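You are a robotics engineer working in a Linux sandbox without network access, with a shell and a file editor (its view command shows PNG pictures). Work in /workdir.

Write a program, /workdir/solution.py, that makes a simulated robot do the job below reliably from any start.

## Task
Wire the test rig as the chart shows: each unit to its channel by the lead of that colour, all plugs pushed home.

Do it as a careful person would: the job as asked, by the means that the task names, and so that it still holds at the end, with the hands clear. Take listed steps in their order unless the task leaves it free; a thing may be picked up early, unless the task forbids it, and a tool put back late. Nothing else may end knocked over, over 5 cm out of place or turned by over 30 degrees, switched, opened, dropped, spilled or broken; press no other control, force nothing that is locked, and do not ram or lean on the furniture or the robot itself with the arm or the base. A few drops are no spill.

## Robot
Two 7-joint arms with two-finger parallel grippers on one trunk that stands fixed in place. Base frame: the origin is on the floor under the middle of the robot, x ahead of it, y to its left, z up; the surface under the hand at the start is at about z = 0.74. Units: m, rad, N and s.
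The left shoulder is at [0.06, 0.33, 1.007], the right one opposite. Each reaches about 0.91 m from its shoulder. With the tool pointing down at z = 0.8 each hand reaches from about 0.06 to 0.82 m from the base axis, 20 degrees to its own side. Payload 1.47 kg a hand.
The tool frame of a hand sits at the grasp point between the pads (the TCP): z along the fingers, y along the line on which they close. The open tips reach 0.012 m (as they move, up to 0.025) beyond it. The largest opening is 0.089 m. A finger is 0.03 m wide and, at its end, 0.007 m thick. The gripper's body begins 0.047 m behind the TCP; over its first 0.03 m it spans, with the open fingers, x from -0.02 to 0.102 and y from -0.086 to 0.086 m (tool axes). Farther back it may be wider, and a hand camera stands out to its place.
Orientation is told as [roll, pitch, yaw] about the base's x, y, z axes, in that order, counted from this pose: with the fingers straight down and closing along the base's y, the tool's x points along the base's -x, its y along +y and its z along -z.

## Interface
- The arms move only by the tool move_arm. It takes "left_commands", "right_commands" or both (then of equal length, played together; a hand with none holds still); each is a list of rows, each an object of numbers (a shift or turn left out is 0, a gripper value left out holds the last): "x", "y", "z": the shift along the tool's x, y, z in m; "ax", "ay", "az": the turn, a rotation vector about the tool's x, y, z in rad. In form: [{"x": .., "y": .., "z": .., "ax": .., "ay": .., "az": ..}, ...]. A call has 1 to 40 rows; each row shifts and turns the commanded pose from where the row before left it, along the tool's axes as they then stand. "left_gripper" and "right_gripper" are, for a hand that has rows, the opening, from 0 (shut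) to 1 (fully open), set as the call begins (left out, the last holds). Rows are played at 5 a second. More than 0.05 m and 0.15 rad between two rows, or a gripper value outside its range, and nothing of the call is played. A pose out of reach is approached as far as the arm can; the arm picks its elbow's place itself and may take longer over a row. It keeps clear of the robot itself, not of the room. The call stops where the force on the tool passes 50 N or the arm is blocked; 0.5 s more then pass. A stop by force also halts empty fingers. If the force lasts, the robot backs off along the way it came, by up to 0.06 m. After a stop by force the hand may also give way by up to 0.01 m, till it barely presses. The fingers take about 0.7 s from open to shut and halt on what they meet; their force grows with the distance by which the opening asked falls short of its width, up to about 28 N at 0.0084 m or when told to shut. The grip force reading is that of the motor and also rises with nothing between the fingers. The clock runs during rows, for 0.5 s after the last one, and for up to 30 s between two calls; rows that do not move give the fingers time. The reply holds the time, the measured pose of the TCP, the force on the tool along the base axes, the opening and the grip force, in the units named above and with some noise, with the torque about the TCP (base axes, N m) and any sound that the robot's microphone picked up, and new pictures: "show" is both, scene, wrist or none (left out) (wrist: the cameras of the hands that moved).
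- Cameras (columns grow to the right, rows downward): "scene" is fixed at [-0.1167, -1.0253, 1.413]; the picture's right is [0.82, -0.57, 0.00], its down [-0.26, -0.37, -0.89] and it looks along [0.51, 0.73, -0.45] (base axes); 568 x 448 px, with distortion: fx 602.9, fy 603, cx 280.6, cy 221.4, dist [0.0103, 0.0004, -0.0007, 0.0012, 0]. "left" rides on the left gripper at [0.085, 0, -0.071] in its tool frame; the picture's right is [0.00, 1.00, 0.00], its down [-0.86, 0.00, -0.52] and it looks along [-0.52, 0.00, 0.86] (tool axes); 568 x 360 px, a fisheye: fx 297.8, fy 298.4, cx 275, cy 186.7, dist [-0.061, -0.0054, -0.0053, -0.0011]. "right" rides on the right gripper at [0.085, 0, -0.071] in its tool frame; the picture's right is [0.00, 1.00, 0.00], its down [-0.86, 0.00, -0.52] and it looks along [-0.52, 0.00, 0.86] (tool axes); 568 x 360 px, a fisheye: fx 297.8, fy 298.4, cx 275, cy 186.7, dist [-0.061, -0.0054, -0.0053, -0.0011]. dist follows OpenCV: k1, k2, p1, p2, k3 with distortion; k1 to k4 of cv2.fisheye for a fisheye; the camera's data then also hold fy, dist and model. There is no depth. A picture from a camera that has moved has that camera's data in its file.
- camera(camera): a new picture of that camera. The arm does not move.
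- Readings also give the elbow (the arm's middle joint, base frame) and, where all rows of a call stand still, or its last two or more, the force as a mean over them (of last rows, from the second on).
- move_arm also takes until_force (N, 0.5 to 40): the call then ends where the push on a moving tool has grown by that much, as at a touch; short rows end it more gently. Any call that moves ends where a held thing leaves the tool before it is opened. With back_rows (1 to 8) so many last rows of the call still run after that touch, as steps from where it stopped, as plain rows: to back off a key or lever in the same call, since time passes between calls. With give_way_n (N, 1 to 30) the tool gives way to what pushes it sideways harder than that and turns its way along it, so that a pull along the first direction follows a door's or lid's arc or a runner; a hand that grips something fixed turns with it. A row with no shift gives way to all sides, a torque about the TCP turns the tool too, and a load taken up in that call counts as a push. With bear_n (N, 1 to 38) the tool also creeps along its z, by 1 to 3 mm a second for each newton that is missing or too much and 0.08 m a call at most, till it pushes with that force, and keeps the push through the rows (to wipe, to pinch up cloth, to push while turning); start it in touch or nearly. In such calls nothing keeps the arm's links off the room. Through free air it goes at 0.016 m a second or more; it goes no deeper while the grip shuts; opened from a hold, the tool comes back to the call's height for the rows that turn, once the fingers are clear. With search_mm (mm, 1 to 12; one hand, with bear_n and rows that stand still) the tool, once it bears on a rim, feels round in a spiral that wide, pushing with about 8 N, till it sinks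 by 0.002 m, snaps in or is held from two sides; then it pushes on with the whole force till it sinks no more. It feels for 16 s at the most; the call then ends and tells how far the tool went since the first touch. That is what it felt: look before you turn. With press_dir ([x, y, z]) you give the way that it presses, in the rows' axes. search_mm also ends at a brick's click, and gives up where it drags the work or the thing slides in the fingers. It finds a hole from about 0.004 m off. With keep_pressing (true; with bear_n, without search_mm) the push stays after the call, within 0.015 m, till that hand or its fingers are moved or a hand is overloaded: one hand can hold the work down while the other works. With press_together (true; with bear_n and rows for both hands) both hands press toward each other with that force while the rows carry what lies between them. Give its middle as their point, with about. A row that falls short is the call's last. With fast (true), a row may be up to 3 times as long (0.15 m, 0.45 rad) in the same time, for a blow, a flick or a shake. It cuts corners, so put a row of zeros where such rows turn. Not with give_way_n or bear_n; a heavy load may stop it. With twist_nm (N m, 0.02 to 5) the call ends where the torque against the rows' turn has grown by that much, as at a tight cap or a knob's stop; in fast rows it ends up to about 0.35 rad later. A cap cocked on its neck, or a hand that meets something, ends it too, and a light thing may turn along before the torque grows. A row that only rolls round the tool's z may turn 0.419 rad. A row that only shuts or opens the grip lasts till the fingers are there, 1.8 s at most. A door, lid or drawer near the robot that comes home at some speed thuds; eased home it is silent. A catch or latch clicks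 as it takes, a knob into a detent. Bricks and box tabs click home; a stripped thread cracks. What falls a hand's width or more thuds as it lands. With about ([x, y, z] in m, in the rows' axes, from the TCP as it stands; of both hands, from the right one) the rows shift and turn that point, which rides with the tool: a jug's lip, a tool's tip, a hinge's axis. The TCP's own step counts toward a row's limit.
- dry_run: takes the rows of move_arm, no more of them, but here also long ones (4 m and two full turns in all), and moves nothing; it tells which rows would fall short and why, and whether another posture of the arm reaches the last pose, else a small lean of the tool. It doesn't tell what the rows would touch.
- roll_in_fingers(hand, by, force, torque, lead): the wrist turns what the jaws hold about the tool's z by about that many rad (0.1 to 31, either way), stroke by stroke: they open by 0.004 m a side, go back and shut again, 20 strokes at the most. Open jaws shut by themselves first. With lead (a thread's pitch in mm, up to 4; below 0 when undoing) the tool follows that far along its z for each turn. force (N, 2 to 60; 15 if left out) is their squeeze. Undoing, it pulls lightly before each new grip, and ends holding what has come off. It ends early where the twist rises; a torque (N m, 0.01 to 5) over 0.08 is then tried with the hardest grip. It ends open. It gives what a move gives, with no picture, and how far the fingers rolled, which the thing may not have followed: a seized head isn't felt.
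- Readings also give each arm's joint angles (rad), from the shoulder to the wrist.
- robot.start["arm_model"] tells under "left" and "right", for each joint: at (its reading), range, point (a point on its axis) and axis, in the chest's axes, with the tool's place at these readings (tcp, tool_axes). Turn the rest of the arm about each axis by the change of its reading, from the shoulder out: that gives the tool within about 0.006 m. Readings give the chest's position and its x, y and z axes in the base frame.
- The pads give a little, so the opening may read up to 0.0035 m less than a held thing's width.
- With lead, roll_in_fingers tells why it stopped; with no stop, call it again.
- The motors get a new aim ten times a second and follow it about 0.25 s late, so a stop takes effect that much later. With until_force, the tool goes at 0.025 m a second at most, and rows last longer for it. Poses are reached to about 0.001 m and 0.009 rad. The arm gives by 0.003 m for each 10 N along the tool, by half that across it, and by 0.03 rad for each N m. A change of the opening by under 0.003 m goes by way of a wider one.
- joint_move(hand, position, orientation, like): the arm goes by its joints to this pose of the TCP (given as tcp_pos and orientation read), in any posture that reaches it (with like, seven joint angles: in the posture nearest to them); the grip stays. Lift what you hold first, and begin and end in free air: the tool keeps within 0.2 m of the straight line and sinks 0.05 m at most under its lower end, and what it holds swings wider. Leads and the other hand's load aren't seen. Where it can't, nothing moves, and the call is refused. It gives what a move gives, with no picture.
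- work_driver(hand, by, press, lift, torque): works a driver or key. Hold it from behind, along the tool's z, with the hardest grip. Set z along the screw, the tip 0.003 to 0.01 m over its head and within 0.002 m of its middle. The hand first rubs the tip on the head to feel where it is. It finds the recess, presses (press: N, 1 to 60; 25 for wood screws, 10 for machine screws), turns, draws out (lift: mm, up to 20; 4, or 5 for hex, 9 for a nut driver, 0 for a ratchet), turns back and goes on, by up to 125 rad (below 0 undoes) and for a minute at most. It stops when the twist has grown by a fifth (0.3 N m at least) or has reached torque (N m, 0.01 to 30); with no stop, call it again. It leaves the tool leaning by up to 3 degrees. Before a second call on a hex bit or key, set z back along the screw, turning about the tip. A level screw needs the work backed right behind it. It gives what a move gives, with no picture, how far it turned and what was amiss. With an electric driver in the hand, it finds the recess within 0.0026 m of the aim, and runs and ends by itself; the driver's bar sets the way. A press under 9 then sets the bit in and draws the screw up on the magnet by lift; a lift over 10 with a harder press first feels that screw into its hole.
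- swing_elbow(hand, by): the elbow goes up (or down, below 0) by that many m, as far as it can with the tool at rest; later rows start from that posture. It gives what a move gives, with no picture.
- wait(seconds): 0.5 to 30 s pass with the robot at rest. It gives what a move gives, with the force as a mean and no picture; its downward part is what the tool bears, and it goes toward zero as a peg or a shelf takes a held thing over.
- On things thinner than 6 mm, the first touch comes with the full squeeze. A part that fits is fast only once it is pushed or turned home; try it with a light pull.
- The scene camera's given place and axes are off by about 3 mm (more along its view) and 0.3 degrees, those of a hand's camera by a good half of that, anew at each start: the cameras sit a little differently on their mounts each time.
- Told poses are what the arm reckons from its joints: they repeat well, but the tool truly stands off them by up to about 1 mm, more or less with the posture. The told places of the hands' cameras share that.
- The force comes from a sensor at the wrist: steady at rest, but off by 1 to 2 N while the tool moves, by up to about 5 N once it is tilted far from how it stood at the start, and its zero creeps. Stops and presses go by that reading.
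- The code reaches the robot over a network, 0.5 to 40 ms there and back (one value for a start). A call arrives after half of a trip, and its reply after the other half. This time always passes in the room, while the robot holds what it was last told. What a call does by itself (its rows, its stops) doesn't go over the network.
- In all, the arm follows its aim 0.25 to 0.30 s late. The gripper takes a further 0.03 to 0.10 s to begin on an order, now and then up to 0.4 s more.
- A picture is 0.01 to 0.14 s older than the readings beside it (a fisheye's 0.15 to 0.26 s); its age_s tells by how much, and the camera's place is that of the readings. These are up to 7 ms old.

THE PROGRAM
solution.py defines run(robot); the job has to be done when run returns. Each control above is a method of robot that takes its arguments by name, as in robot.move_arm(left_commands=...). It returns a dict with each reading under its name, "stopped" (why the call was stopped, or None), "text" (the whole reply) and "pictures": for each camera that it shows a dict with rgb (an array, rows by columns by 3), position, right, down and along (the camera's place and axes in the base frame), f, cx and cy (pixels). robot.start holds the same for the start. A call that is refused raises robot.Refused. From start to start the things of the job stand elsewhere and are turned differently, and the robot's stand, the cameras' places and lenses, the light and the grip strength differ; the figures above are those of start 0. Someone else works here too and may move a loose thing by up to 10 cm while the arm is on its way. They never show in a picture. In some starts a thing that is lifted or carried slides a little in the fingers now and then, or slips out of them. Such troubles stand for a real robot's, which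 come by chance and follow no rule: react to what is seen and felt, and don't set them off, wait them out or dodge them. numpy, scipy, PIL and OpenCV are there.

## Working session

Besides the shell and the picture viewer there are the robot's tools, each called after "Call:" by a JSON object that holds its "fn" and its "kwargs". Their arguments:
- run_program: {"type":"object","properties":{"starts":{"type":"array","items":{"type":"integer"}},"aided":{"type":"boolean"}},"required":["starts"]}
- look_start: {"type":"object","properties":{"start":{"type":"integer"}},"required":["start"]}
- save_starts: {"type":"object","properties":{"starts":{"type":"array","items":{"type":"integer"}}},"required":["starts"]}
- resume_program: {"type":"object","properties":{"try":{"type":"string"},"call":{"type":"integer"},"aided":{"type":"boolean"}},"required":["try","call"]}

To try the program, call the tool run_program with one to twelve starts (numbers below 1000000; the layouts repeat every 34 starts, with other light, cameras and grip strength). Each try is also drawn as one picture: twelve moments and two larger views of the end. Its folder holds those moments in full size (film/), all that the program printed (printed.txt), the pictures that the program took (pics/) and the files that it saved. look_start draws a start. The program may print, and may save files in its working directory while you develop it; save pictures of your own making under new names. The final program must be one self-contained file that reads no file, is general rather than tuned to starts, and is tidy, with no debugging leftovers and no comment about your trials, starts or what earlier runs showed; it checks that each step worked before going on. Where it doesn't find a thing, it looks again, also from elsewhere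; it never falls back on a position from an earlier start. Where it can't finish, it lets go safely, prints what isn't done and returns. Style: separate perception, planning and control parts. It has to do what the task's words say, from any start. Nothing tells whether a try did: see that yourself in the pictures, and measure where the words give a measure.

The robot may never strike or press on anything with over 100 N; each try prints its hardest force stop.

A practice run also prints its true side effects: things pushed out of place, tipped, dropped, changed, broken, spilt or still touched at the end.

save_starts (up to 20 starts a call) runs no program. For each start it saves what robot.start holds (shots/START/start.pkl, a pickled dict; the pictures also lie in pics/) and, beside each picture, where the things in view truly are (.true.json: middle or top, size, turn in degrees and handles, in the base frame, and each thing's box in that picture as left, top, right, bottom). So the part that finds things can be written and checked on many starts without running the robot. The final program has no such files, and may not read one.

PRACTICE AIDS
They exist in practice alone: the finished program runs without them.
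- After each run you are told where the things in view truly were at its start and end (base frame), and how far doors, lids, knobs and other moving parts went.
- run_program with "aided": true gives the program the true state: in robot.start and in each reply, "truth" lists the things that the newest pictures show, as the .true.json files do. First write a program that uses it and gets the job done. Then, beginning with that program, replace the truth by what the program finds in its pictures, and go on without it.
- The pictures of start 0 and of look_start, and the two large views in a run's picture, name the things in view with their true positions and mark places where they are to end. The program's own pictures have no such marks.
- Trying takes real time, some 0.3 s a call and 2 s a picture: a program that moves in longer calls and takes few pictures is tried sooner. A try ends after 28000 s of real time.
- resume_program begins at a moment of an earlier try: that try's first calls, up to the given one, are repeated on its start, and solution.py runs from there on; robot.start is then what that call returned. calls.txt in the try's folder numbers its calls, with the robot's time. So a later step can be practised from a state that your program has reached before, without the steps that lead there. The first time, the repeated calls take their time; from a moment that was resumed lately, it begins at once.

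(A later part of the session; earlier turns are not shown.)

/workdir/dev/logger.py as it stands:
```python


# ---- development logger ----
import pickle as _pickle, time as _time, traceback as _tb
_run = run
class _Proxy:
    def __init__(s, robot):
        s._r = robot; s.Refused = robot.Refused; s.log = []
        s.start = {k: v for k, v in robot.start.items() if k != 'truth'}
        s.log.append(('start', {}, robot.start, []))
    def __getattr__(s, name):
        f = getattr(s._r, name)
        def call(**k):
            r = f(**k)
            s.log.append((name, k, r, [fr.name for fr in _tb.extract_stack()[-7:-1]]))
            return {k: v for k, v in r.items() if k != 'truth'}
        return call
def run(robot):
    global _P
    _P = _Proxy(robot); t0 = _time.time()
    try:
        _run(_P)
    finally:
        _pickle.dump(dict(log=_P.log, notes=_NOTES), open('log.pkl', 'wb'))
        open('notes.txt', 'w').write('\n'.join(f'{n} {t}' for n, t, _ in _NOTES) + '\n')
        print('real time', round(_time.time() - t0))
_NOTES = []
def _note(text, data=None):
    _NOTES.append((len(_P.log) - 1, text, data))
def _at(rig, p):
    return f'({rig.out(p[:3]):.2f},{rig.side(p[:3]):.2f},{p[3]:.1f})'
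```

```bash
cd /workdir && ls . src dev tmp && wc -l src/*.py && cat dev/build.sh && cat src/00_head.py src/10_geometry.py
```

```text
.:
dev
pics
runs
shots
solution.py
src
start0
tmp

dev:
base.py
base2.py
build.sh
cam.py
ed.py
lib.py
logger.py
resume.py

src:
00_head.py
10_geometry.py
20_rig.py
21_chart.py
22_plugs.py
24_bench.py
30_plan.py
40_arms.py
45_hands.py
50_job.py

tmp:
a.png
b.png
c.png
calls.py
inhand.py
kin.py
m1.py
m2.py
mont.py
o1
o2
ov.py
ovb.py
rigs.pkl
show.py
sol_mod.py
stat.py
sum.py
survey.py
t1.py
t2.py
t3.py
t4.py
t5.py
t6.py
t7.py
   48 src/00_head.py
  130 src/10_geometry.py
   87 src/20_rig.py
  101 src/21_chart.py
  220 src/22_plugs.py
   61 src/24_bench.py
  262 src/30_plan.py
  104 src/40_arms.py
  162 src/45_hands.py
  196 src/50_job.py
 1371 total
cd /workdir && cat src/*.py dev/logger.py > solution.py && python3 -c "import ast;ast.parse(open('solution.py').read())" && wc -l solution.py
"""Wire the test rig as its chart shows: each unit to its channel, by the lead of that colour.

Parts: geometry and camera model, perception (rig, chart, plugs), planning
(order, hands, ways), control (arms, grasp, insertion) and the job that ties them.
"""
import itertools
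from dataclasses import dataclass
from functools import cached_property

import cv2
import numpy as np
from scipy import ndimage
from scipy.optimize import least_squares
from scipy.spatial import cKDTree
from scipy.spatial.transform import Rotation

HANDS = ("left", "right")
SIDE = {"left": 1.0, "right": -1.0}
COLOURS = ("red", "yellow", "green", "blue")

# The bench and the rig. Sockets are counted from the robot's left to its right.
TABLE_Z = 0.74
BENCH_DEPTH = 0.31
SOCKET_Z = TABLE_Z + 0.040
SOCKET_OFFSETS = np.array([0.29, 0.18, 0.075, 0.025, -0.025, -0.075, -0.18, -0.29])
UNIT_SOCKETS = (0, 1, 6, 7)
CHANNEL_SOCKETS = (2, 3, 4, 5)

# A plug's frame sits in the middle of its square body, with x toward the pin.
BODY_LENGTH = 0.028
BODY_WIDTH = 0.015
PIN_LENGTH = 0.030
SLEEVE_LENGTH = 0.012
PIN_TIP = BODY_LENGTH / 2 + PIN_LENGTH
PLUG_TAIL = BODY_LENGTH / 2 + SLEEVE_LENGTH
LYING_Z = TABLE_Z + BODY_WIDTH / 2
CABLE_LENGTH = 0.38
CABLE_Z = TABLE_Z + 0.002

# The gripper. At GRIP_Z the nearly shut fingers end just above the bench.
FULL_OPENING = 0.0887
FINGER_WIDTH = 0.030
GRIP_Z = TABLE_Z + 0.027
GRIP_BACK = 0.007

UP = np.array([0.0, 0.0, 1.0])


# ======================================================================
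# Geometry and camera model
# ======================================================================

def turned(yaw=0.0, pitch=0.0, roll=0.0):
    return Rotation.from_euler("xyz", [roll, pitch, yaw]).as_matrix()


def tool_axes(yaw=0.0, pitch=0.0, roll=0.0):
    """The tool's axes as columns; all angles zero is straight down."""
    return turned(yaw, pitch, roll) @ np.diag([-1.0, 1.0, -1.0])


def heading(yaw):
    return np.array([np.cos(yaw), np.sin(yaw), 0.0])


def wrapped(angle):
    return (angle + np.pi) % (2 * np.pi) - np.pi


def unit(vectors):
    return vectors / (np.linalg.norm(vectors, axis=-1, keepdims=True) + 1e-12)


def shares(count):
    """The middles of about so many equal parts of 0..1."""
    count = int(round(count))
    return (np.arange(count) + 0.5) / max(count, 1)


def at_height(point, z):
    """A point or pose, moved to the height z."""
    return np.array([point[0], point[1], z, *point[3:]])


def pose_at(position, yaw=0.0, pitch=0.0):
    return np.array([*position, yaw, pitch, 0.0])


def shifted(pose, shift):
    return pose + np.array([*shift, 0.0, 0.0, 0.0])


def others(colour):
    return [other for other in COLOURS if other != colour]


def sample(image, pixels):
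    """Bilinear values of a one-channel image at (column, row) places."""
    return ndimage.map_coordinates(image, [pixels[..., 1], pixels[..., 0]], order=1, mode="nearest")


class View:
    """A hand camera's fisheye picture; mount is the shift and turn that correct its told place."""

    def __init__(self, picture, hand, mount=(0.0,) * 6):
        self.picture, self.hand = picture, hand
        self.rgb = np.asarray(picture["rgb"])
        told = np.array([picture["right"], picture["down"], picture["along"]], float)
        self.position = np.asarray(picture["position"], float) + np.asarray(mount[:3]) @ told
        self.axes = Rotation.from_rotvec(mount[3:]).as_matrix() @ told
        self.focal = np.array([picture["f"], picture.get("fy", picture["f"])], float)
        self.centre = np.array([picture["cx"], picture["cy"]], float)
        self.dist = np.asarray(picture["dist"], float)

    def _stretch(self, angle):
        k, a2 = self.dist, angle * angle
        return 1 + a2 * (k[0] + a2 * (k[1] + a2 * (k[2] + a2 * k[3])))

    def project(self, points):
        local = (np.asarray(points, float) - self.position) @ self.axes.T
        radius = np.hypot(local[..., 0], local[..., 1]) + 1e-12
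        angle = np.arctan2(radius, local[..., 2])
        reach = angle * self._stretch(np.minimum(angle, 1.25))
        return local[..., :2] * (reach / radius)[..., None] * self.focal + self.centre

    def rays(self, pixels):
        flat = (np.asarray(pixels, float) - self.centre) / self.focal
        reach = np.linalg.norm(flat, axis=-1) + 1e-12
        angle = reach
        for _ in range(10):
            angle = reach / self._stretch(np.minimum(angle, 1.25))
        local = np.concatenate([flat * (np.sin(angle) / reach)[..., None], np.cos(angle)[..., None]], -1)
        return local @ self.axes

    def on_level(self, pixels, z):
        """Where the pixels' rays meet the height z (far away for rays that don't go down)."""
        rays = self.rays(pixels)
        return self.position + rays * ((z - self.position[2]) / np.minimum(rays[..., 2:], -1e-3))

    def shows(self, pixels, margin=3):
        rows, columns = self.rgb.shape[:2]
        inside = (pixels >= margin).all(-1) & (pixels[..., 0] < columns - margin) & (pixels[..., 1] < rows - margin)
        return inside & (np.linalg.norm((pixels - self.centre) / self.focal, axis=-1) < 0.95)

    def resampled(self, image, points):
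        pixels = self.project(points).astype(np.float32)
        return cv2.remap(image, pixels[..., 0], pixels[..., 1], cv2.INTER_LINEAR)

    @cached_property
    def grey(self):
        return self.rgb.astype(np.float32).mean(axis=2)

    @cached_property
    def colours(self):
        return ColourMaps(self.rgb)


class Rig:
    """The row of sockets: its middle on the bench, and the heading on which plugs go in."""

    def __init__(self, x, y, yaw):
        self.origin = np.array([x, y, 0.0])
        self.yaw = yaw
        self.inward, self.leftward = heading(yaw), heading(yaw + np.pi / 2)
        self.sockets = self.point(0.0, SOCKET_OFFSETS, SOCKET_Z)

    def point(self, out, side, z):
        """The place that lies `out` before the faces and `side` to the left of the middle."""
        out, side, z = (np.asarray(a, float)[..., None] for a in (out, side, z))
        return self.origin - out * self.inward + side * self.leftward + z * UP

    def out(self, points):
        return (self.origin - points) @ self.inward

    def side(self, points):
        return (points - self.origin) @ self.leftward
```

```bash
cd /workdir && cat src/40_arms.py src/45_hands.py
```

```text
# ======================================================================
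# Control: the arms
# ======================================================================

SWIFT, CARRYING, SLOW, CREEPING = 0.045, 0.022, 0.005, 0.002


class Arms:
    """Moves the hands through poses [x, y, z, yaw, pitch, roll], and keeps the newest readings."""

    def __init__(self, robot):
        self.robot = robot
        self.reading = robot.start
        self.heard = ""
        self.mounts = {hand: np.zeros(6) for hand in HANDS}
        self.aim = {hand: np.zeros(6) for hand in HANDS}
        self.aim = {hand: self.pose(hand) for hand in HANDS}
        self._doubt = {hand: 0.5 for hand in HANDS}

    def pose(self, hand):
        roll, pitch, yaw = self.reading[f"{hand}_orientation"]
        yaw = self.aim[hand][3] + wrapped(yaw - self.aim[hand][3])
        return np.array([*self.reading[f"{hand}_tcp_pos"], yaw, pitch, roll])

    def opening(self, hand):
        return self.reading[f"{hand}_opening"]

    def force(self, hand):
        return np.array(self.reading[f"{hand}_ft_force"])

    def look(self, hand):
        return View(self.robot.camera(camera=hand)["pictures"][hand], hand, self.mounts[hand])

    def move(self, hand, *poses, **options):
        return self.move_all({hand: poses}, **options)

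    def grip(self, hand, opening):
        self.move(hand, opening=opening, rest=1, free=False)

    def unwind(self, hand, pose):
        """Go by the joints to a pose in free air, into a posture far from their ends."""
        inward = -SIDE[hand] * from_shoulder(hand, pose)[1]
        posture = [0.2 + inward, -0.2, -0.2, 1.9, 0.0, 1.5, inward + SIDE[hand] * pose[3] - 3.05]
        try:
            self.reading = self.robot.joint_move(hand=hand, position=pose[:3].tolist(),
                                                 orientation=pose[:2:-1].tolist(), like=list(map(float, posture)))
        except self.robot.Refused as refusal:
            _note(f'refused {refusal}')
            return self.move(hand, pose)
        return self._arrived(hand, pose, True)

    def move_all(self, ways, step=SWIFT, opening=None, rest=0, free=True, **options):
        """Go through each hand's poses, then rest for some rows. True if nothing cut that short.

        free says that the move ends in free air, so the readings tell where the arm really aims.
        """
        tracks = {hand: self._track(hand, poses, step) for hand, poses in ways.items()}
        count = max(len(track) for track in tracks.values()) - 1 + rest
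        for hand, track in tracks.items():
            track += [track[-1]] * (count + 1 - len(track))
            if opening is not None:
                options[f"{hand}_gripper"] = float(min(opening / FULL_OPENING, 1.0))
        self.heard = ""
        for first in range(0, count, 40):
            parts = {hand: track[first:first + 41] for hand, track in tracks.items()}
            self.reading = self.robot.move_arm(
                **{f"{hand}_commands": self._rows(part) for hand, part in parts.items()}, **options)
            self.heard += str(self.reading.get("heard") or "")
            if not all([self._arrived(hand, part[-1], free) for hand, part in parts.items()]):
                return False
        for hand in ways if free else ():
            self.aim[hand] = self.aim[hand] + self._doubt[hand] * (self.pose(hand) - self.aim[hand])
            self._doubt[hand] = max(0.2, self._doubt[hand] / (1 + self._doubt[hand]))
        return True

    def _arrived(self, hand, goal, free):
        self.aim[hand] = (self.aim[hand] + goal) / 2
        pose = self.pose(hand)
        miss = np.linalg.norm(pose[:3] - goal[:3]) + 0.08 * np.linalg.norm(pose[3:] - goal[3:])
        arrived = not self.reading["stopped"] and miss < (0.008 if free else 0.03)
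        self.aim[hand] = goal if arrived else pose
        if not arrived:
            self._doubt[hand] = 0.8
        return arrived

    def _track(self, hand, poses, step):
        track = [self.aim[hand]]
        for goal in poses:
            change = goal - track[-1]
            count = int(np.ceil(max(np.linalg.norm(change[:3]) / step, np.linalg.norm(change[3:]) / 0.13, 1e-6)))
            track += list(np.linspace(track[-1], goal, count + 1)[1:])
        return track

    @staticmethod
    def _rows(track):
        rows = []
        for before, after in zip(track, track[1:]):
            axes = tool_axes(*before[3:])
            shift = (after[:3] - before[:3]) @ axes
            turn = Rotation.from_matrix(axes.T @ tool_axes(*after[3:])).as_rotvec()
            rows.append(dict(zip(("x", "y", "z", "ax", "ay", "az"), np.round([*shift, *turn], 7).tolist())))
        return rows


# ======================================================================
# Control: taking, laying down and plugging in
# ======================================================================

HOVER_Z = TABLE_Z + 0.105
CLEAR_Z = TABLE_Z + 0.21
LOOKING, TAKING, LETTING_GO = 0.05, 0.033, 0.028
UNDER_FINGERS = np.array([(x, y, 0) for x in (-0.02, -0.012, -0.004, 0.005) for y in (-0.02, -0.012, 0.012, 0.02)])

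# A held plug is told by its pin's tip: ahead of, beside and above the grasp point.
USUAL_TIP = np.array([GRIP_BACK + PIN_TIP, 0.0, LYING_Z - GRIP_Z])


class Hand:
    """What one hand can do at the rig."""

    def __init__(self, arms, name, rig):
        self.arms, self.name, self.rig = arms, name, rig

    @property
    def aim(self):
        return self.arms.aim[self.name]

    @property
    def pose(self):
        return self.arms.pose(self.name)

    @property
    def opening(self):
        return self.arms.opening(self.name)

    def move(self, *poses, **options):
        return self.arms.move(self.name, *poses, **options)

    def feel(self, *poses, force=4, step=SLOW, **options):
        """Go through the poses. False where the hand met something on the way."""
        return self.move(*poses, step=step, until_force=force, free=False, **options)

    def look_from(self, *poses, **options):
        self.move(*poses, rest=2, **options)
        return self.arms.look(self.name)

    def hover(self, pose):
        far = np.linalg.norm(pose[:2] - self.aim[:2]) > 0.15 and self.aim[2] > CLEAR_Z - 0.02
        heights = (CLEAR_Z, HOVER_Z) if far else (HOVER_Z,)
        return self.look_from(*(at_height(pose, z) for z in heights), opening=LOOKING)

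    def let_go(self):
        """Open the fingers and rise, feeling for a cable that may have caught on them."""
        self.arms.grip(self.name, max(LETTING_GO, self.opening + 0.003))
        above = pose_at(at_height(self.aim[:3], HOVER_Z), self.aim[3])
        for turn in (0.0, 0.0, 1.5, 3.0, 0.0):
            self.move(above, step=CARRYING)
            above[3] = self.aim[3] if turn == 0 else self.rig.yaw + SIDE[self.name] * turn
            if self.feel(at_height(above, CLEAR_Z), force=6):
                return
            _note('HOOKED')

    def close_at(self, grip, opening, colour):
        """Come down and shut the fingers. False where they met something too high up, or caught another lead."""
        self.move(at_height(grip, HOVER_Z - 0.01), shifted(grip, 0.025 * UP), step=0.012, opening=opening)
        if not self.feel(grip):
            if self.aim[2] > grip[2] + 0.006:
                return False
            self.move(shifted(self.aim, 0.001 * UP), free=False)
        self.arms.grip(self.name, 0.0)
        return not snared(self.arms.look(self.name), self.pose, colour)

    def take(self, plug, grip, bench):
        """Take the plug by its body. Gives its tip's place in the hand, or None with the hand empty and clear."""
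        opening = float(np.clip(2 * (bench.side_room(plug) - 0.011), 0.021, TAKING))
        over_cable = bench.distance(plug.around(UNDER_FINGERS), others(plug.colour)).min() < 0.006
        raised = max(plug.centre[2] - LYING_Z - 0.002, 0.0035 if over_cable else 0.0)
        closed = self.close_at(shifted(grip, raised * UP), opening, plug.colour)
        _note(f'closed {closed} opening {self.opening} z {self.pose[2]} raised {raised:.4f} pre {opening:.3f}')
        if not closed or not -0.002 < self.opening - BODY_WIDTH < (0.006 if plug.on_edge else 0.002):
            self.let_go()
            return None
        ahead = heading(self.pose[3])
        tip_z = plug.along(PIN_TIP)[2]
        tip_z = LYING_Z + 0.0003 if abs(tip_z - LYING_Z) < 0.0015 else tip_z
        tip = np.array([(plug.centre - self.pose[:3]) @ ahead + PIN_TIP, 0.0, tip_z - self.pose[2]])
        if bench.lies_on(plug, 0.011, PIN_TIP + 0.004, 0.004):
            _note('slide back')
            self.feel(shifted(self.aim, 0.002 * UP - 0.04 * ahead), force=8)
        return tip

    def carry(self, goal, trails=False):
        """False where the plug slipped or the hand didn't get there."""
        done = self.move(*carrying_way(self.rig, self.aim, goal, trails), step=CARRYING, rest=1) and self.opening > 0.01
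        done or _note(f'CARRY FAILED opening {self.opening} {self.arms.reading["stopped"]}')
        return done

    def lay_down(self, goal, trails=False):
        self.carry(shifted(goal, 0.015 * UP), trails)
        self.set_down()

    def set_down(self):
        """Lower what the fingers still hold to the bench, by the shortest way, and let go."""
        if self.opening > 0.002:
            place = shifted(self.aim, min(self.rig.out(self.aim[:3]) - 0.09, 0.0) * self.rig.inward)
            self.move(at_height(place, GRIP_Z + 0.015), step=CARRYING)
            self.feel(at_height(self.aim, GRIP_Z))
        self.let_go()

    def tug(self, grip, goal, colour):
        """Drag a lead along the bench by its cable. False if the fingers didn't get it, or it stuck."""
        dragged = self.close_at(shifted(grip, -0.0005 * UP), 0.018, colour) and 0.0008 < self.opening < 0.009
        _note(f'tug caught {dragged} {self.opening}')
        if dragged:
            dragged = self.feel(shifted(self.aim, 0.02 * UP), shifted(goal, 0.02 * UP), force=10)
            _note(f'tug dragged {dragged} {self.arms.reading["stopped"]}')
            self.feel(at_height(self.aim, GRIP_Z + 0.004))
        self.let_go()
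        return dragged

    def facing(self, socket, tip, depth):
        """The pose at which the pin's tip is that deep in the socket."""
        return pose_at(self.rig.sockets[socket] + depth * self.rig.inward - turned(self.rig.yaw) @ tip, self.rig.yaw)

    def depth(self, tip):
        return tip[0] - self.rig.out(self.pose[:3])

    def plug_in(self, socket, tip):
        """From just before the socket: find the hole and push the plug home; else draw it back."""
        self.move(self.facing(socket, tip, -0.006), step=SLOW)
        if not self.feel(self.facing(socket, tip, 0.008), force=6, step=CREEPING):
            _note(f'touch {self.depth(tip):.4f}')
            self.move(rest=2, bear_n=12, press_dir=[-1, 0, 0], search_mm=7, free=False)
            _note(f'searched {self.depth(tip):.4f} {self.arms.heard}')
        if "snap" in self.arms.heard or self.depth(tip) > 0.005 and self.push_home(tip):
            return True
        if self.depth(tip) > 0.014:
            _note('REGRIP')
            pose, tip = self.facing(socket, USUAL_TIP, min(self.depth(tip), PIN_LENGTH)), USUAL_TIP
            self.arms.grip(self.name, LETTING_GO)
            self.feel(pose)
            self.arms.grip(self.name, 0.0)
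            if self.opening > 0.01 and self.push_home(tip):
                return True
        self.feel(shifted(self.aim, -(self.depth(tip) + 0.02) * self.rig.inward), force=30)
        return False

    def push_home(self, tip):
        """Push till the plug snaps in; where it binds, push again and give way to the sides."""
        for options in ({"force": 22}, {"force": 28, "give_way_n": 1.5}):
            self.feel(shifted(self.aim, (PIN_LENGTH + 0.012 - self.depth(tip)) * self.rig.inward), step=CREEPING, **options)
            _note(f'pushed depth {self.depth(tip):.4f} heard {self.arms.heard} force {self.arms.force(self.name)}')
            if "snap" in self.arms.heard:
                return True
        return False

    def press_again(self, socket, gap):
        """Take a plug that stands out of its socket, and push it home."""
        pose = self.facing(socket, USUAL_TIP, PIN_LENGTH - gap)
        self.move(at_height(pose, CLEAR_Z), at_height(pose, HOVER_Z), opening=LETTING_GO)
        if self.feel(pose):
            self.arms.grip(self.name, 0.0)
            self.push_home(USUAL_TIP)
        self.let_go()
```

```bash
cd /workdir && cat src/50_job.py src/30_plan.py
```

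```text
# ======================================================================
# The job
# ======================================================================

# Viewpoints as (out, side, z, pitch) at the rig; those of the survey are mirrored for the right hand, with a yaw.
SURVEY = (((0.08, 0.20, 0.89, -0.3), -0.3), ((0.06, 0.235, 0.87, -0.5), 0.0),
          ((0.055, 0.18, 0.82, 0.0), 0.0), ((0.07, 0.17, 0.86, -0.2), 0.6))
CHANNEL_VIEW = (0.09, 0.0, 0.92, -0.5)
CHART_VIEWS = ((0.07, 0.0, 1.02, -0.8), (0.05, 0.07, 1.04, -0.75), (0.05, -0.07, 1.04, -0.75), (0.02, 0.0, 1.0, -0.85))
SOCKET_GROUPS = ((0, 1), (2, 3, 4, 5), (6, 7))
MOST_MOVES = 45


class Unfinished(Exception):
    """The job can't go on."""


class Job:
    def __init__(self, robot):
        self.arms = Arms(robot)
        self.views = [View(robot.start["pictures"][hand], hand) for hand in HANDS]
        self.rig = self.wiring = self.hand = None
        self.seated, self.awkward, self.laid = {}, [], []

    def do(self):
        self.find_rig()
        self.survey()
        self.read_chart()
        for _ in range(MOST_MOVES):
            if len(self.seated) < len(SOCKET_OFFSETS):
                self.make_move()
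            elif self.inspect():
                return
        raise Unfinished("it didn't work in many tries")

    def find_rig(self):
        self.rig = locate_rig(self.views)
        for x, pitch in ((0.38, 0.0), (0.45, -0.2), (0.38, -0.4)):
            if self.rig is None:
                self.arms.move_all({hand: [pose_at((x, SIDE[hand] * 0.2, 1.0), 0.0, pitch)] for hand in HANDS}, rest=2)
                self.views = [self.arms.look(hand) for hand in HANDS]
                self.rig = locate_rig(self.views)
        if self.rig is None:
            raise Unfinished("the rig isn't to be seen")

    def survey(self):
        """Look at the sockets from close by, to learn just where they are and how the cameras sit."""
        for (out, side, z, pitch), yaw in SURVEY:
            self.arms.move_all({hand: [self.viewpoint(out, SIDE[hand] * side, z, pitch, SIDE[hand] * yaw)]
                                for hand in HANDS}, rest=2)
            self.views += [self.arms.look(hand) for hand in HANDS]
        self.rig, self.arms.mounts = calibrate(self.views, self.rig)
        _note('rig', (self.rig.origin, self.rig.yaw, self.arms.mounts))
        self.views = [View(view.picture, view.hand, self.arms.mounts[view.hand]) for view in self.views]
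        self.arms.move_all({hand: [at_height(self.arms.aim[hand], CLEAR_Z)] for hand in HANDS})
        self.use(nearer_hand(self.rig.origin))

    def viewpoint(self, out, side, z, pitch, yaw=0.0):
        return pose_at(self.rig.point(out, side, z), self.rig.yaw + yaw, pitch)

    def read_chart(self):
        self.views.append(self.hand.look_from(self.viewpoint(*CHANNEL_VIEW)))
        for place in CHART_VIEWS:
            self.views.append(self.hand.look_from(self.viewpoint(*place)))
            self.wiring = read_chart(self.views[-1], self.views, self.rig)
            if self.wiring:
                return
        raise Unfinished("the chart can't be read")

    def withdraw(self, hand):
        if self.arms.aim[hand][2] < CLEAR_Z - 0.01:
            self.arms.move(hand, at_height(self.arms.aim[hand], CLEAR_Z), step=CARRYING)
        self.arms.unwind(hand, pose_at((0.30, SIDE[hand] * 0.47, 1.05), SIDE[hand] * 0.85))

    def use(self, hand):
        """One hand works at a time; the other waits at its own side."""
        if self.hand is None or self.hand.name != hand:
            self.withdraw(next(other for other in HANDS if other != hand))
            self.hand = Hand(self.arms, hand, self.rig)

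    def look_over(self):
        """See the whole bench from above, and each half from closer by if a plug is missing."""
        name = self.hand.name
        side = next(side for side in SIDE[name] * np.arange(0.0, 0.5, 0.02)
                    if from_shoulder(name, self.rig.point(0.12, side, 0))[0] < 0.57 or abs(side) > 0.2)
        self.arms.unwind(name, self.viewpoint(0.12, side, 1.05, 0.2))
        bench = Bench([self.hand.look_from(opening=FULL_OPENING)], self.rig, self.seated)
        for side in SIDE[name] * np.array([0.0, 0.22, -0.22]):
            if sum(map(len, bench.plugs.values())) + len(self.seated) < len(SOCKET_OFFSETS):
                _note('MISSING')
                place = self.viewpoint(0.16, side, 0.96, 0.2)
                self.use(nearer_hand(place))
                bench = Bench(bench.views + [self.hand.look_from(place, opening=FULL_OPENING)], self.rig, self.seated)
        _note('bench ' + str({c: [(round(float(self.rig.out(p.centre)), 3), round(float(self.rig.side(p.centre)), 3), round(float(p.yaw), 2)) for p in ps] for c, ps in bench.plugs.items() if ps}), dict(self.seated))
        return bench

    def make_move(self):
        planner = Planner(self.rig, self.wiring, self.seated, self.look_over(), self.awkward, self.laid)
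        move = planner.next_move()
        if move is None:
            if not self.awkward:
                raise Unfinished("no loose plug can be found and reached")
            self.awkward.clear()
            return
        _note(f'MOVE {"".join(c[0] for c in planner.order)} {move.hand} {"TUG" if isinstance(move, Tug) else move.plug.colour} {_at(self.rig, move.grip)} -> {move.socket if move.goal is None else _at(self.rig, move.goal)}')
        self.use(move.hand)
        if isinstance(move, Tug):
            self.tug(move)
        else:
            self.carry(move, planner)

    def close_look(self, move):
        """See the plug from beside and from above. Gives plug, grip and bench, or None if it can't be taken there."""
        plug, views = move.plug, []
        place = beside(self.rig, move.hand, move.grip)
        for _ in range(2):
            views.append(self.hand.hover(place))
            bench = Bench(views[-1:], self.rig, self.seated)
            shift, seen = min(((np.linalg.norm(seen.centre - plug.centre), seen) for seen in bench.plugs[plug.colour]),
                              default=(1.0, None), key=lambda pair: pair[0])
            if shift > 0.03:
                _note('not under the hand')
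                return None
            plug = refitted(views, triangulated(views, plug, seen)) if len(views) > 1 else seen
            place = grip_on(self.rig, move.hand, plug)
            if place is None:
                return None
        _note(f'hover q {plug.quality:.2f} room {bench.side_room(plug):.3f} free {is_free(bench, plug) and plug.quality > 0.5}', (plug.colour, plug.centre, plug.axes))
        return (plug, place, bench) if plug.quality > 0.5 and is_free(bench, plug) else None

    def carry(self, move, planner):
        sight = self.close_look(move)
        tip = sight and self.hand.take(*sight)
        if tip is None:
            self.awkward.append(move.plug.centre)
            self.hand.move(at_height(self.hand.aim, CLEAR_Z))
        elif move.socket is None:
            self.hand.lay_down(move.goal, move.trails)
            self.laid.append(move.plug.colour)
        elif not self.hand.carry(self.hand.facing(move.socket, tip, -0.012), move.trails):
            self.hand.set_down()
        elif (self.arms.look(move.hand), _note('before', (move.plug.colour, move.socket, tip))) and self.hand.plug_in(move.socket, tip):
            self.seated[move.socket] = move.plug.colour
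            self.hand.let_go()
        else:
            _note(f'INSERT FAILED opening {self.hand.opening}')
            spot = planner.free_spot(move.plug, [move.hand], SOCKET_OFFSETS[move.socket])
            self.hand.lay_down(move.grip if spot is None else spot)

    def tug(self, move):
        bench = Bench([self.hand.hover(move.grip)], self.rig, self.seated)
        cable = bench.nearest(move.grip[:3], move.colour)
        if cable is None or not self.hand.tug(pose_at(at_height(cable, GRIP_Z), move.grip[3]), move.goal, move.colour):
            self.awkward.append(move.grip[:3])
            self.hand.move(at_height(self.hand.aim, CLEAR_Z))

    def inspect(self):
        """Look at every socket, and press on a plug that stands out. True if all were home."""
        all_home = True
        for sockets in SOCKET_GROUPS[::int(SIDE[self.hand.name])]:
            gaps = dict.fromkeys(sockets)
            for out, pitch in ((0.03, 0.2), (0.08, 0.0)):
                if all(gap is not None and gap < 0.004 for gap in gaps.values()):
                    break
                place = self.viewpoint(out, SOCKET_OFFSETS[list(sockets)].mean(), 0.91, pitch)
                self.use(nearer_hand(place))
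                view = self.hand.look_from(at_height(place, CLEAR_Z), place, opening=FULL_OPENING)
                gaps.update({socket: socket_gap(view, self.rig, socket, self.seated[socket])
                             for socket, gap in gaps.items() if gap is None or gap >= 0.004})
            for socket, gap in gaps.items():
                if gap is None:
                    del self.seated[socket]
                elif gap >= 0.004:
                    self.hand.press_again(socket, gap)
                all_home = all_home and gap is not None and gap < 0.004
        return all_home

    def finish(self):
        """Leave both hands empty and clear."""
        if self.hand and self.hand.opening < LETTING_GO - 0.004:
            self.hand.set_down()
        for hand in HANDS:
            self.withdraw(hand)

    def left_undone(self):
        return [colour for colour in COLOURS if list(self.seated.values()).count(colour) < 2]


def run(robot):
    job = Job(robot)
    try:
        job.do()
        print("All four leads are wired as the chart shows.")
    except (Unfinished, robot.Refused) as reason:
        print(f"Not done: {reason}. Leads not wired: {', '.join(job.left_undone()) or 'none, but a plug stands out'}.")
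    job.finish()
# ======================================================================
# Planning
# ======================================================================

SHOULDER = (0.06, 0.33)
CARRY_Z = TABLE_Z + 0.105
LOOP_OUT = 0.165
LANE_OUT = 0.21
FAR = 0.25
YAW_SLACK = 0.35
HAND_OUTLINE = np.array([(0.02, 0.06, 0), (0.02, -0.06, 0), (-0.105, 0.04, 0), (-0.105, -0.04, 0)])
PLUG_AND_FINGERS = np.array([(x, 0, 0) for x in (-0.06, -0.03, 0.0, 0.03)]
                            + [(x, y, 0) for x in (-0.018, 0.004) for y in (-0.014, 0.014)])


@dataclass
class Carry:
    """Take a plug at `grip` and bring it into a socket, or lay it down at `goal`. Its mate may trail behind."""
    hand: str
    plug: Plug
    grip: np.ndarray
    trails: bool
    socket: int = None
    goal: np.ndarray = None


@dataclass
class Tug:
    """Take a cable at `grip` and drag it to `goal`."""
    hand: str
    colour: str
    grip: np.ndarray
    goal: np.ndarray


def from_shoulder(hand, position):
    """The level distance and the bearing of a position from the hand's shoulder."""
    x, y = position[0] - SHOULDER[0], position[1] - SIDE[hand] * SHOULDER[1]
    return np.hypot(x, y), np.arctan2(y, x)


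def nearer_hand(position):
    return min(HANDS, key=lambda hand: from_shoulder(hand, position)[0])


def stance(rig, hand, position, yaw, slack=0.0):
    """The pose there, within `slack` of that yaw, that the arm reaches clear of the rig; or None."""
    distance, bearing = from_shoulder(hand, position)
    if not 0.22 < distance < 0.69:
        return None
    inward = min(0.55, 1.5 * (0.80 - distance))
    for miss in sorted(np.arange(-slack, slack + 0.01, 0.05), key=abs):
        turn = (SIDE[hand] * (yaw + miss - bearing) + inward) % (2 * np.pi)
        if turn < 4.6 and rig.out(position + HAND_OUTLINE @ turned(yaw + miss).T).min() > 0.002:
            return pose_at(position, bearing + SIDE[hand] * (turn - inward))
    return None


def grip_on(rig, hand, plug, slack=YAW_SLACK):
    return stance(rig, hand, at_height(plug.along(-GRIP_BACK), GRIP_Z), plug.yaw, slack)


def beside(rig, hand, grip):
    """A pose to one side of a grip, from which the hand's camera sees how high the plug lies."""
    poses = [shifted(grip, shift * heading(grip[3] + np.pi / 2)) for shift in (0.07, -0.07, 0.04, -0.04)]
    return next((pose for pose in poses if rig.out(pose[:3]) > 0.05
                 and stance(rig, hand, pose[:3], pose[3]) is not None), grip)


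def is_free(bench, plug):
    """Whether the fingers can close on the plug and on nothing else."""
    return not bench.lies_on(plug, -0.024, 0.011, BODY_WIDTH / 2) and bench.side_room(plug) > 0.020


def carrying_way(rig, start, end, trails):
    """Up, across and down; along the lane where the other plug trails, so that it passes the wired loops."""
    start_above, end_above = at_height(start, CARRY_Z), at_height(shifted(end, -0.01 * rig.inward), CARRY_Z)
    lane = []
    for share, out in ((0.2, LANE_OUT - 0.01), (0.95, LANE_OUT - 0.045)) if trails else ():
        pose = start_above + share * (end_above - start_above)
        lane.append(shifted(pose, rig.inward * (rig.out(pose[:3]) - out)))
    return [start_above, *lane, end_above, end]


class Planner:
    """Chooses the next move from what the bench shows.

    The leads are laid one over the other, never over a loose plug: such a plug is first put
    aside into the lane, the strip of the bench that lies before the loops of the wired leads.
    """

    def __init__(self, rig, wiring, seated, bench, awkward, laid):
        """awkward: places where a grip failed; laid: the colours of the plugs laid down so far."""
        self.rig, self.wiring, self.seated, self.bench = rig, wiring, seated, bench
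        self.awkward, self.laid = awkward, laid
        unfinished = [colour for colour in wiring if self.open_sockets(colour)]
        self.order = min(itertools.permutations(unfinished), key=self.trouble)

    def next_move(self):
        return next((move for colour in self.order for move in self.moves_toward(colour) if move), None)

    def moves_toward(self, colour):
        """The moves that bring a lead on, best first; None stands for one that can't be made."""
        in_way = [plug for other in others(colour) for plug in self.bench.plugs[other]
                  if self.covers(colour, plug) and self.laid.count(other) < 4]
        for plug in sorted(in_way, key=lambda plug: -abs(self.rig.side(plug.centre))):
            yield self.put_aside(plug)
        for plug, socket in self.errands(colour):
            yield self.bring(plug, socket)
        yield self.draw_out(colour)

    def open_sockets(self, colour):
        return [socket for socket in self.wiring[colour] if socket not in self.seated]

    def ends(self, colour):
        """The lead's plugs whose places are known, loose or in their sockets."""
        return self.bench.plugs[colour] + [seated_plug(self.rig, socket, colour)
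                                           for socket in self.wiring[colour] if socket in self.seated]

    def way(self, plug, socket):
        return SOCKET_OFFSETS[socket] - self.rig.side(plug.centre)

    def errands(self, colour):
        """Loose plugs with their sockets, paired and ordered so that neither has to pass the other."""
        plugs = sorted(self.bench.plugs[colour], key=lambda plug: -self.rig.side(plug.centre))
        sockets = self.open_sockets(colour)
        if len(plugs) < 2:
            return [(plug, min(sockets, key=lambda socket: abs(self.way(plug, socket)))) for plug in plugs]
        left, right = zip(plugs, sockets)
        gaps = self.way(plugs[1], sockets[0]), -self.way(plugs[0], sockets[1])
        return [left, right] if (gaps[0] < gaps[1]) == (min(gaps) > 0.05) else [right, left]

    def covers(self, colour, plug, margin=0.0):
        """Whether the wired lead's loop would lie around, on or close to the plug."""
        left, right = SOCKET_OFFSETS[list(self.wiring[colour])]
        across = (self.rig.side(plug.centre) - (left + right) / 2) / ((left - right) / 2 + 0.04 + margin)
        return across ** 4 + (self.rig.out(plug.centre) / (LOOP_OUT + 0.025 + margin)) ** 4 < 1

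    def trails_over(self, colour, plug):
        """Whether the lead has to be drawn a long way, and past the plug."""
        return any(abs(self.way(own, socket)) > FAR and -0.15 < self.way(plug, socket) / self.way(own, socket) < 1
                   for own, socket in self.errands(colour))

    def hindrance(self, plug, colours):
        return sum(self.covers(colour, plug) + 2 * self.trails_over(colour, plug) for colour in colours)

    def trouble(self, order):
        return ([len(self.open_sockets(colour)) for colour in order],
                sum(self.hindrance(plug, order[:k]) for k, colour in enumerate(order) for plug in self.bench.plugs[colour]),
                [sum(abs(self.way(*errand)) for errand in self.errands(colour)) for colour in order])

    def earlier(self, colour):
        return self.order[:self.order.index(colour)]

    def grips(self, plug, *places):
        """{hand: pose} for the hands that can take the plug; first the one that best reaches it and the places."""
        if not is_free(self.bench, plug) or self.is_awkward(plug.centre):
            return {}
        grips = [(hand, grip) for hand in HANDS if (grip := grip_on(self.rig, hand, plug)) is not None]
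        return dict(sorted(grips, key=lambda item: abs(wrapped(item[1][3] - plug.yaw)) + max(
            abs(from_shoulder(item[0], place)[0] - 0.4) for place in (plug.centre, *places))))

    def put_aside(self, plug):
        grips = self.grips(plug)
        side = self.rig.side(plug.centre)
        for hand, grip in grips.items():
            goal = self.free_spot(plug, [hand], side + 0.05 * np.sign(side))
            if goal is not None:
                return Carry(hand, plug, grip, self.trails(plug, goal), goal=goal)
        return None if grips else self.tug(plug.colour, self.bench.cable_of(plug))

    def bring(self, plug, socket):
        """Plug it in; or, where no hand reaches both, lay it down for the other hand."""
        before_socket = self.rig.sockets[socket] - 0.023 * self.rig.inward
        takers = [hand for hand in HANDS if stance(self.rig, hand, before_socket, self.rig.yaw) is not None]
        grips = self.grips(plug, before_socket)
        for hand in sorted(grips, key=lambda hand: hand not in takers) if takers else ():
            if hand in takers:
                return Carry(hand, plug, grips[hand], self.trails(plug, before_socket), socket)
            goal = self.free_spot(plug, [hand] + takers, SOCKET_OFFSETS[socket] - self.way(plug, socket) / 3)
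            if goal is not None:
                return Carry(hand, plug, grips[hand], self.trails(plug, goal), goal=goal)
        return None if grips else self.tug(plug.colour, self.bench.cable_of(plug))

    def trails(self, plug, goal):
        return any(np.linalg.norm(mate.centre - goal[:3]) > CABLE_LENGTH
                   for mate in self.bench.plugs[plug.colour] if mate is not plug)

    def is_awkward(self, place):
        return any(np.linalg.norm((place - other)[:2]) < 0.01 for other in self.awkward)

    def tethered(self, colour, point, length):
        """Whether so much cable would be too short between the point and the lead's plug in its socket."""
        return any(np.linalg.norm(point - (self.rig.sockets[socket] - 0.07 * self.rig.inward)) > length - 0.06
                   for socket in self.wiring[colour] if socket in self.seated)

    def drawback(self, spot, own=()):
        """What speaks against a plug lying so: little room to other leads and to `own` points, or being in the way."""
        outline = spot.around(PLUG_AND_FINGERS)
        room = min([0.025, *self.bench.distance(outline, others(spot.colour)),
                    *np.linalg.norm(outline[:, None, :2] - np.reshape(own, (-1, 3))[:, :2], axis=2).min(axis=0)])
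        return 0.003 * self.hindrance(spot, self.earlier(spot.colour)) - room

    def free_spot(self, plug, hands, side):
        """The first hand's pose for laying a plug down about that far to the left, for each of the hands to take."""
        mates = [end for end in self.ends(plug.colour) if end is not plug]
        own = np.array([point for mate in mates
                        for point in (mate.centre, mate.along(PIN_TIP), *self.bench.cable_of(mate)[:20])])
        near = self.rig.point(LANE_OUT, side, LYING_Z)
        spots = [Plug(plug.colour, self.rig.point(out, side, LYING_Z), turned(self.rig.yaw))
                 for out in np.arange(0.09, 0.23, 0.015) for side in np.arange(-0.37, 0.375, 0.01)]
        spots = [spot for spot in spots if not any(self.covers(colour, spot, 0.015) for colour in self.earlier(plug.colour))
                 and not self.tethered(plug.colour, spot.along(-0.05), CABLE_LENGTH)]

        def cost(spot):
            passes = sum((spot.centre - mate.centre) @ self.rig.leftward * ((plug.centre - mate.centre) @ self.rig.leftward) < 0
                         for mate in mates)
            return 0.04 * np.linalg.norm(spot.centre - near) + self.drawback(spot, own) + 0.01 * passes

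        for spot in sorted(spots, key=cost):
            poses = [grip_on(self.rig, hand, spot, 0.0) for hand in hands]
            if all(pose is not None for pose in poses):
                return poses[0]
        return None

    def draw_out(self, colour):
        """Where a plug isn't to be seen, follow the cable from its mate and tug at the far end."""
        ends = self.ends(colour)
        return self.tug(colour, self.bench.cable_of(ends[0])[::-1]) if len(ends) == 1 else None

    def tug(self, colour, cable):
        """Drag the plug at the cable's start into the clear, by a free stretch of that cable."""
        lengths = np.cumsum(np.linalg.norm(np.diff(cable, axis=0, prepend=cable[:1]), axis=1))
        room = np.minimum(self.bench.distance(cable, others(colour)), 0.025)
        usable = [k for k in range(2, len(cable) - 1) if lengths[k] < 0.16 and room[k] > 0.012
                  and self.rig.out(cable[k]) < BENCH_DEPTH - 0.01 and not self.is_awkward(cable[k])]
        for k in sorted(usable, key=lambda k: 0.1 * lengths[k] - room[k]):
            toward = cable[k - 1] - cable[k + 1]
            yaw = np.arctan2(toward[1], toward[0])
            for hand, flip in itertools.product(sorted(HANDS, key=lambda h: from_shoulder(h, cable[k])[0]), (0, np.pi)):
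                grip = stance(self.rig, hand, at_height(cable[k], GRIP_Z), yaw + flip, YAW_SLACK)
                goal = None if grip is None else self.tug_goal(colour, hand, grip, cable[0], lengths[k], yaw)
                if goal is not None:
                    return Tug(hand, colour, grip, goal)
        return None

    def tug_goal(self, colour, hand, grip, tail, length, yaw):
        """The pose to which the hand drags the cable, `length` behind the plug's tail; or None."""
        options = []
        for turn, drag in itertools.product(np.arange(-2.4, 2.5, 0.3), (0.05, 0.08, 0.11, 0.14)):
            plug = Plug(colour, tail + (PLUG_TAIL - drag) * heading(yaw + turn), turned(yaw + turn))
            place = at_height(plug.along(-PLUG_TAIL - length), GRIP_Z)
            goal = stance(self.rig, hand, place, grip[3] + turn, 1.0)
            if (goal is not None and abs(goal[3] - grip[3] - turn) < 1.1
                    and all(0.06 < self.rig.out(p) < most and abs(self.rig.side(p)) < 0.40
                            for p, most in ((plug.centre, 0.235), (place, BENCH_DEPTH + 0.02)))
                    and not self.tethered(colour, place, CABLE_LENGTH - length)
                    and any(grip_on(self.rig, h, plug, 0.0) is not None for h in HANDS)):
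                options.append((0.004 * abs(turn) + 0.05 * drag + self.drawback(plug), goal))
        return min(options, key=lambda option: option[0])[1] if options else None
```

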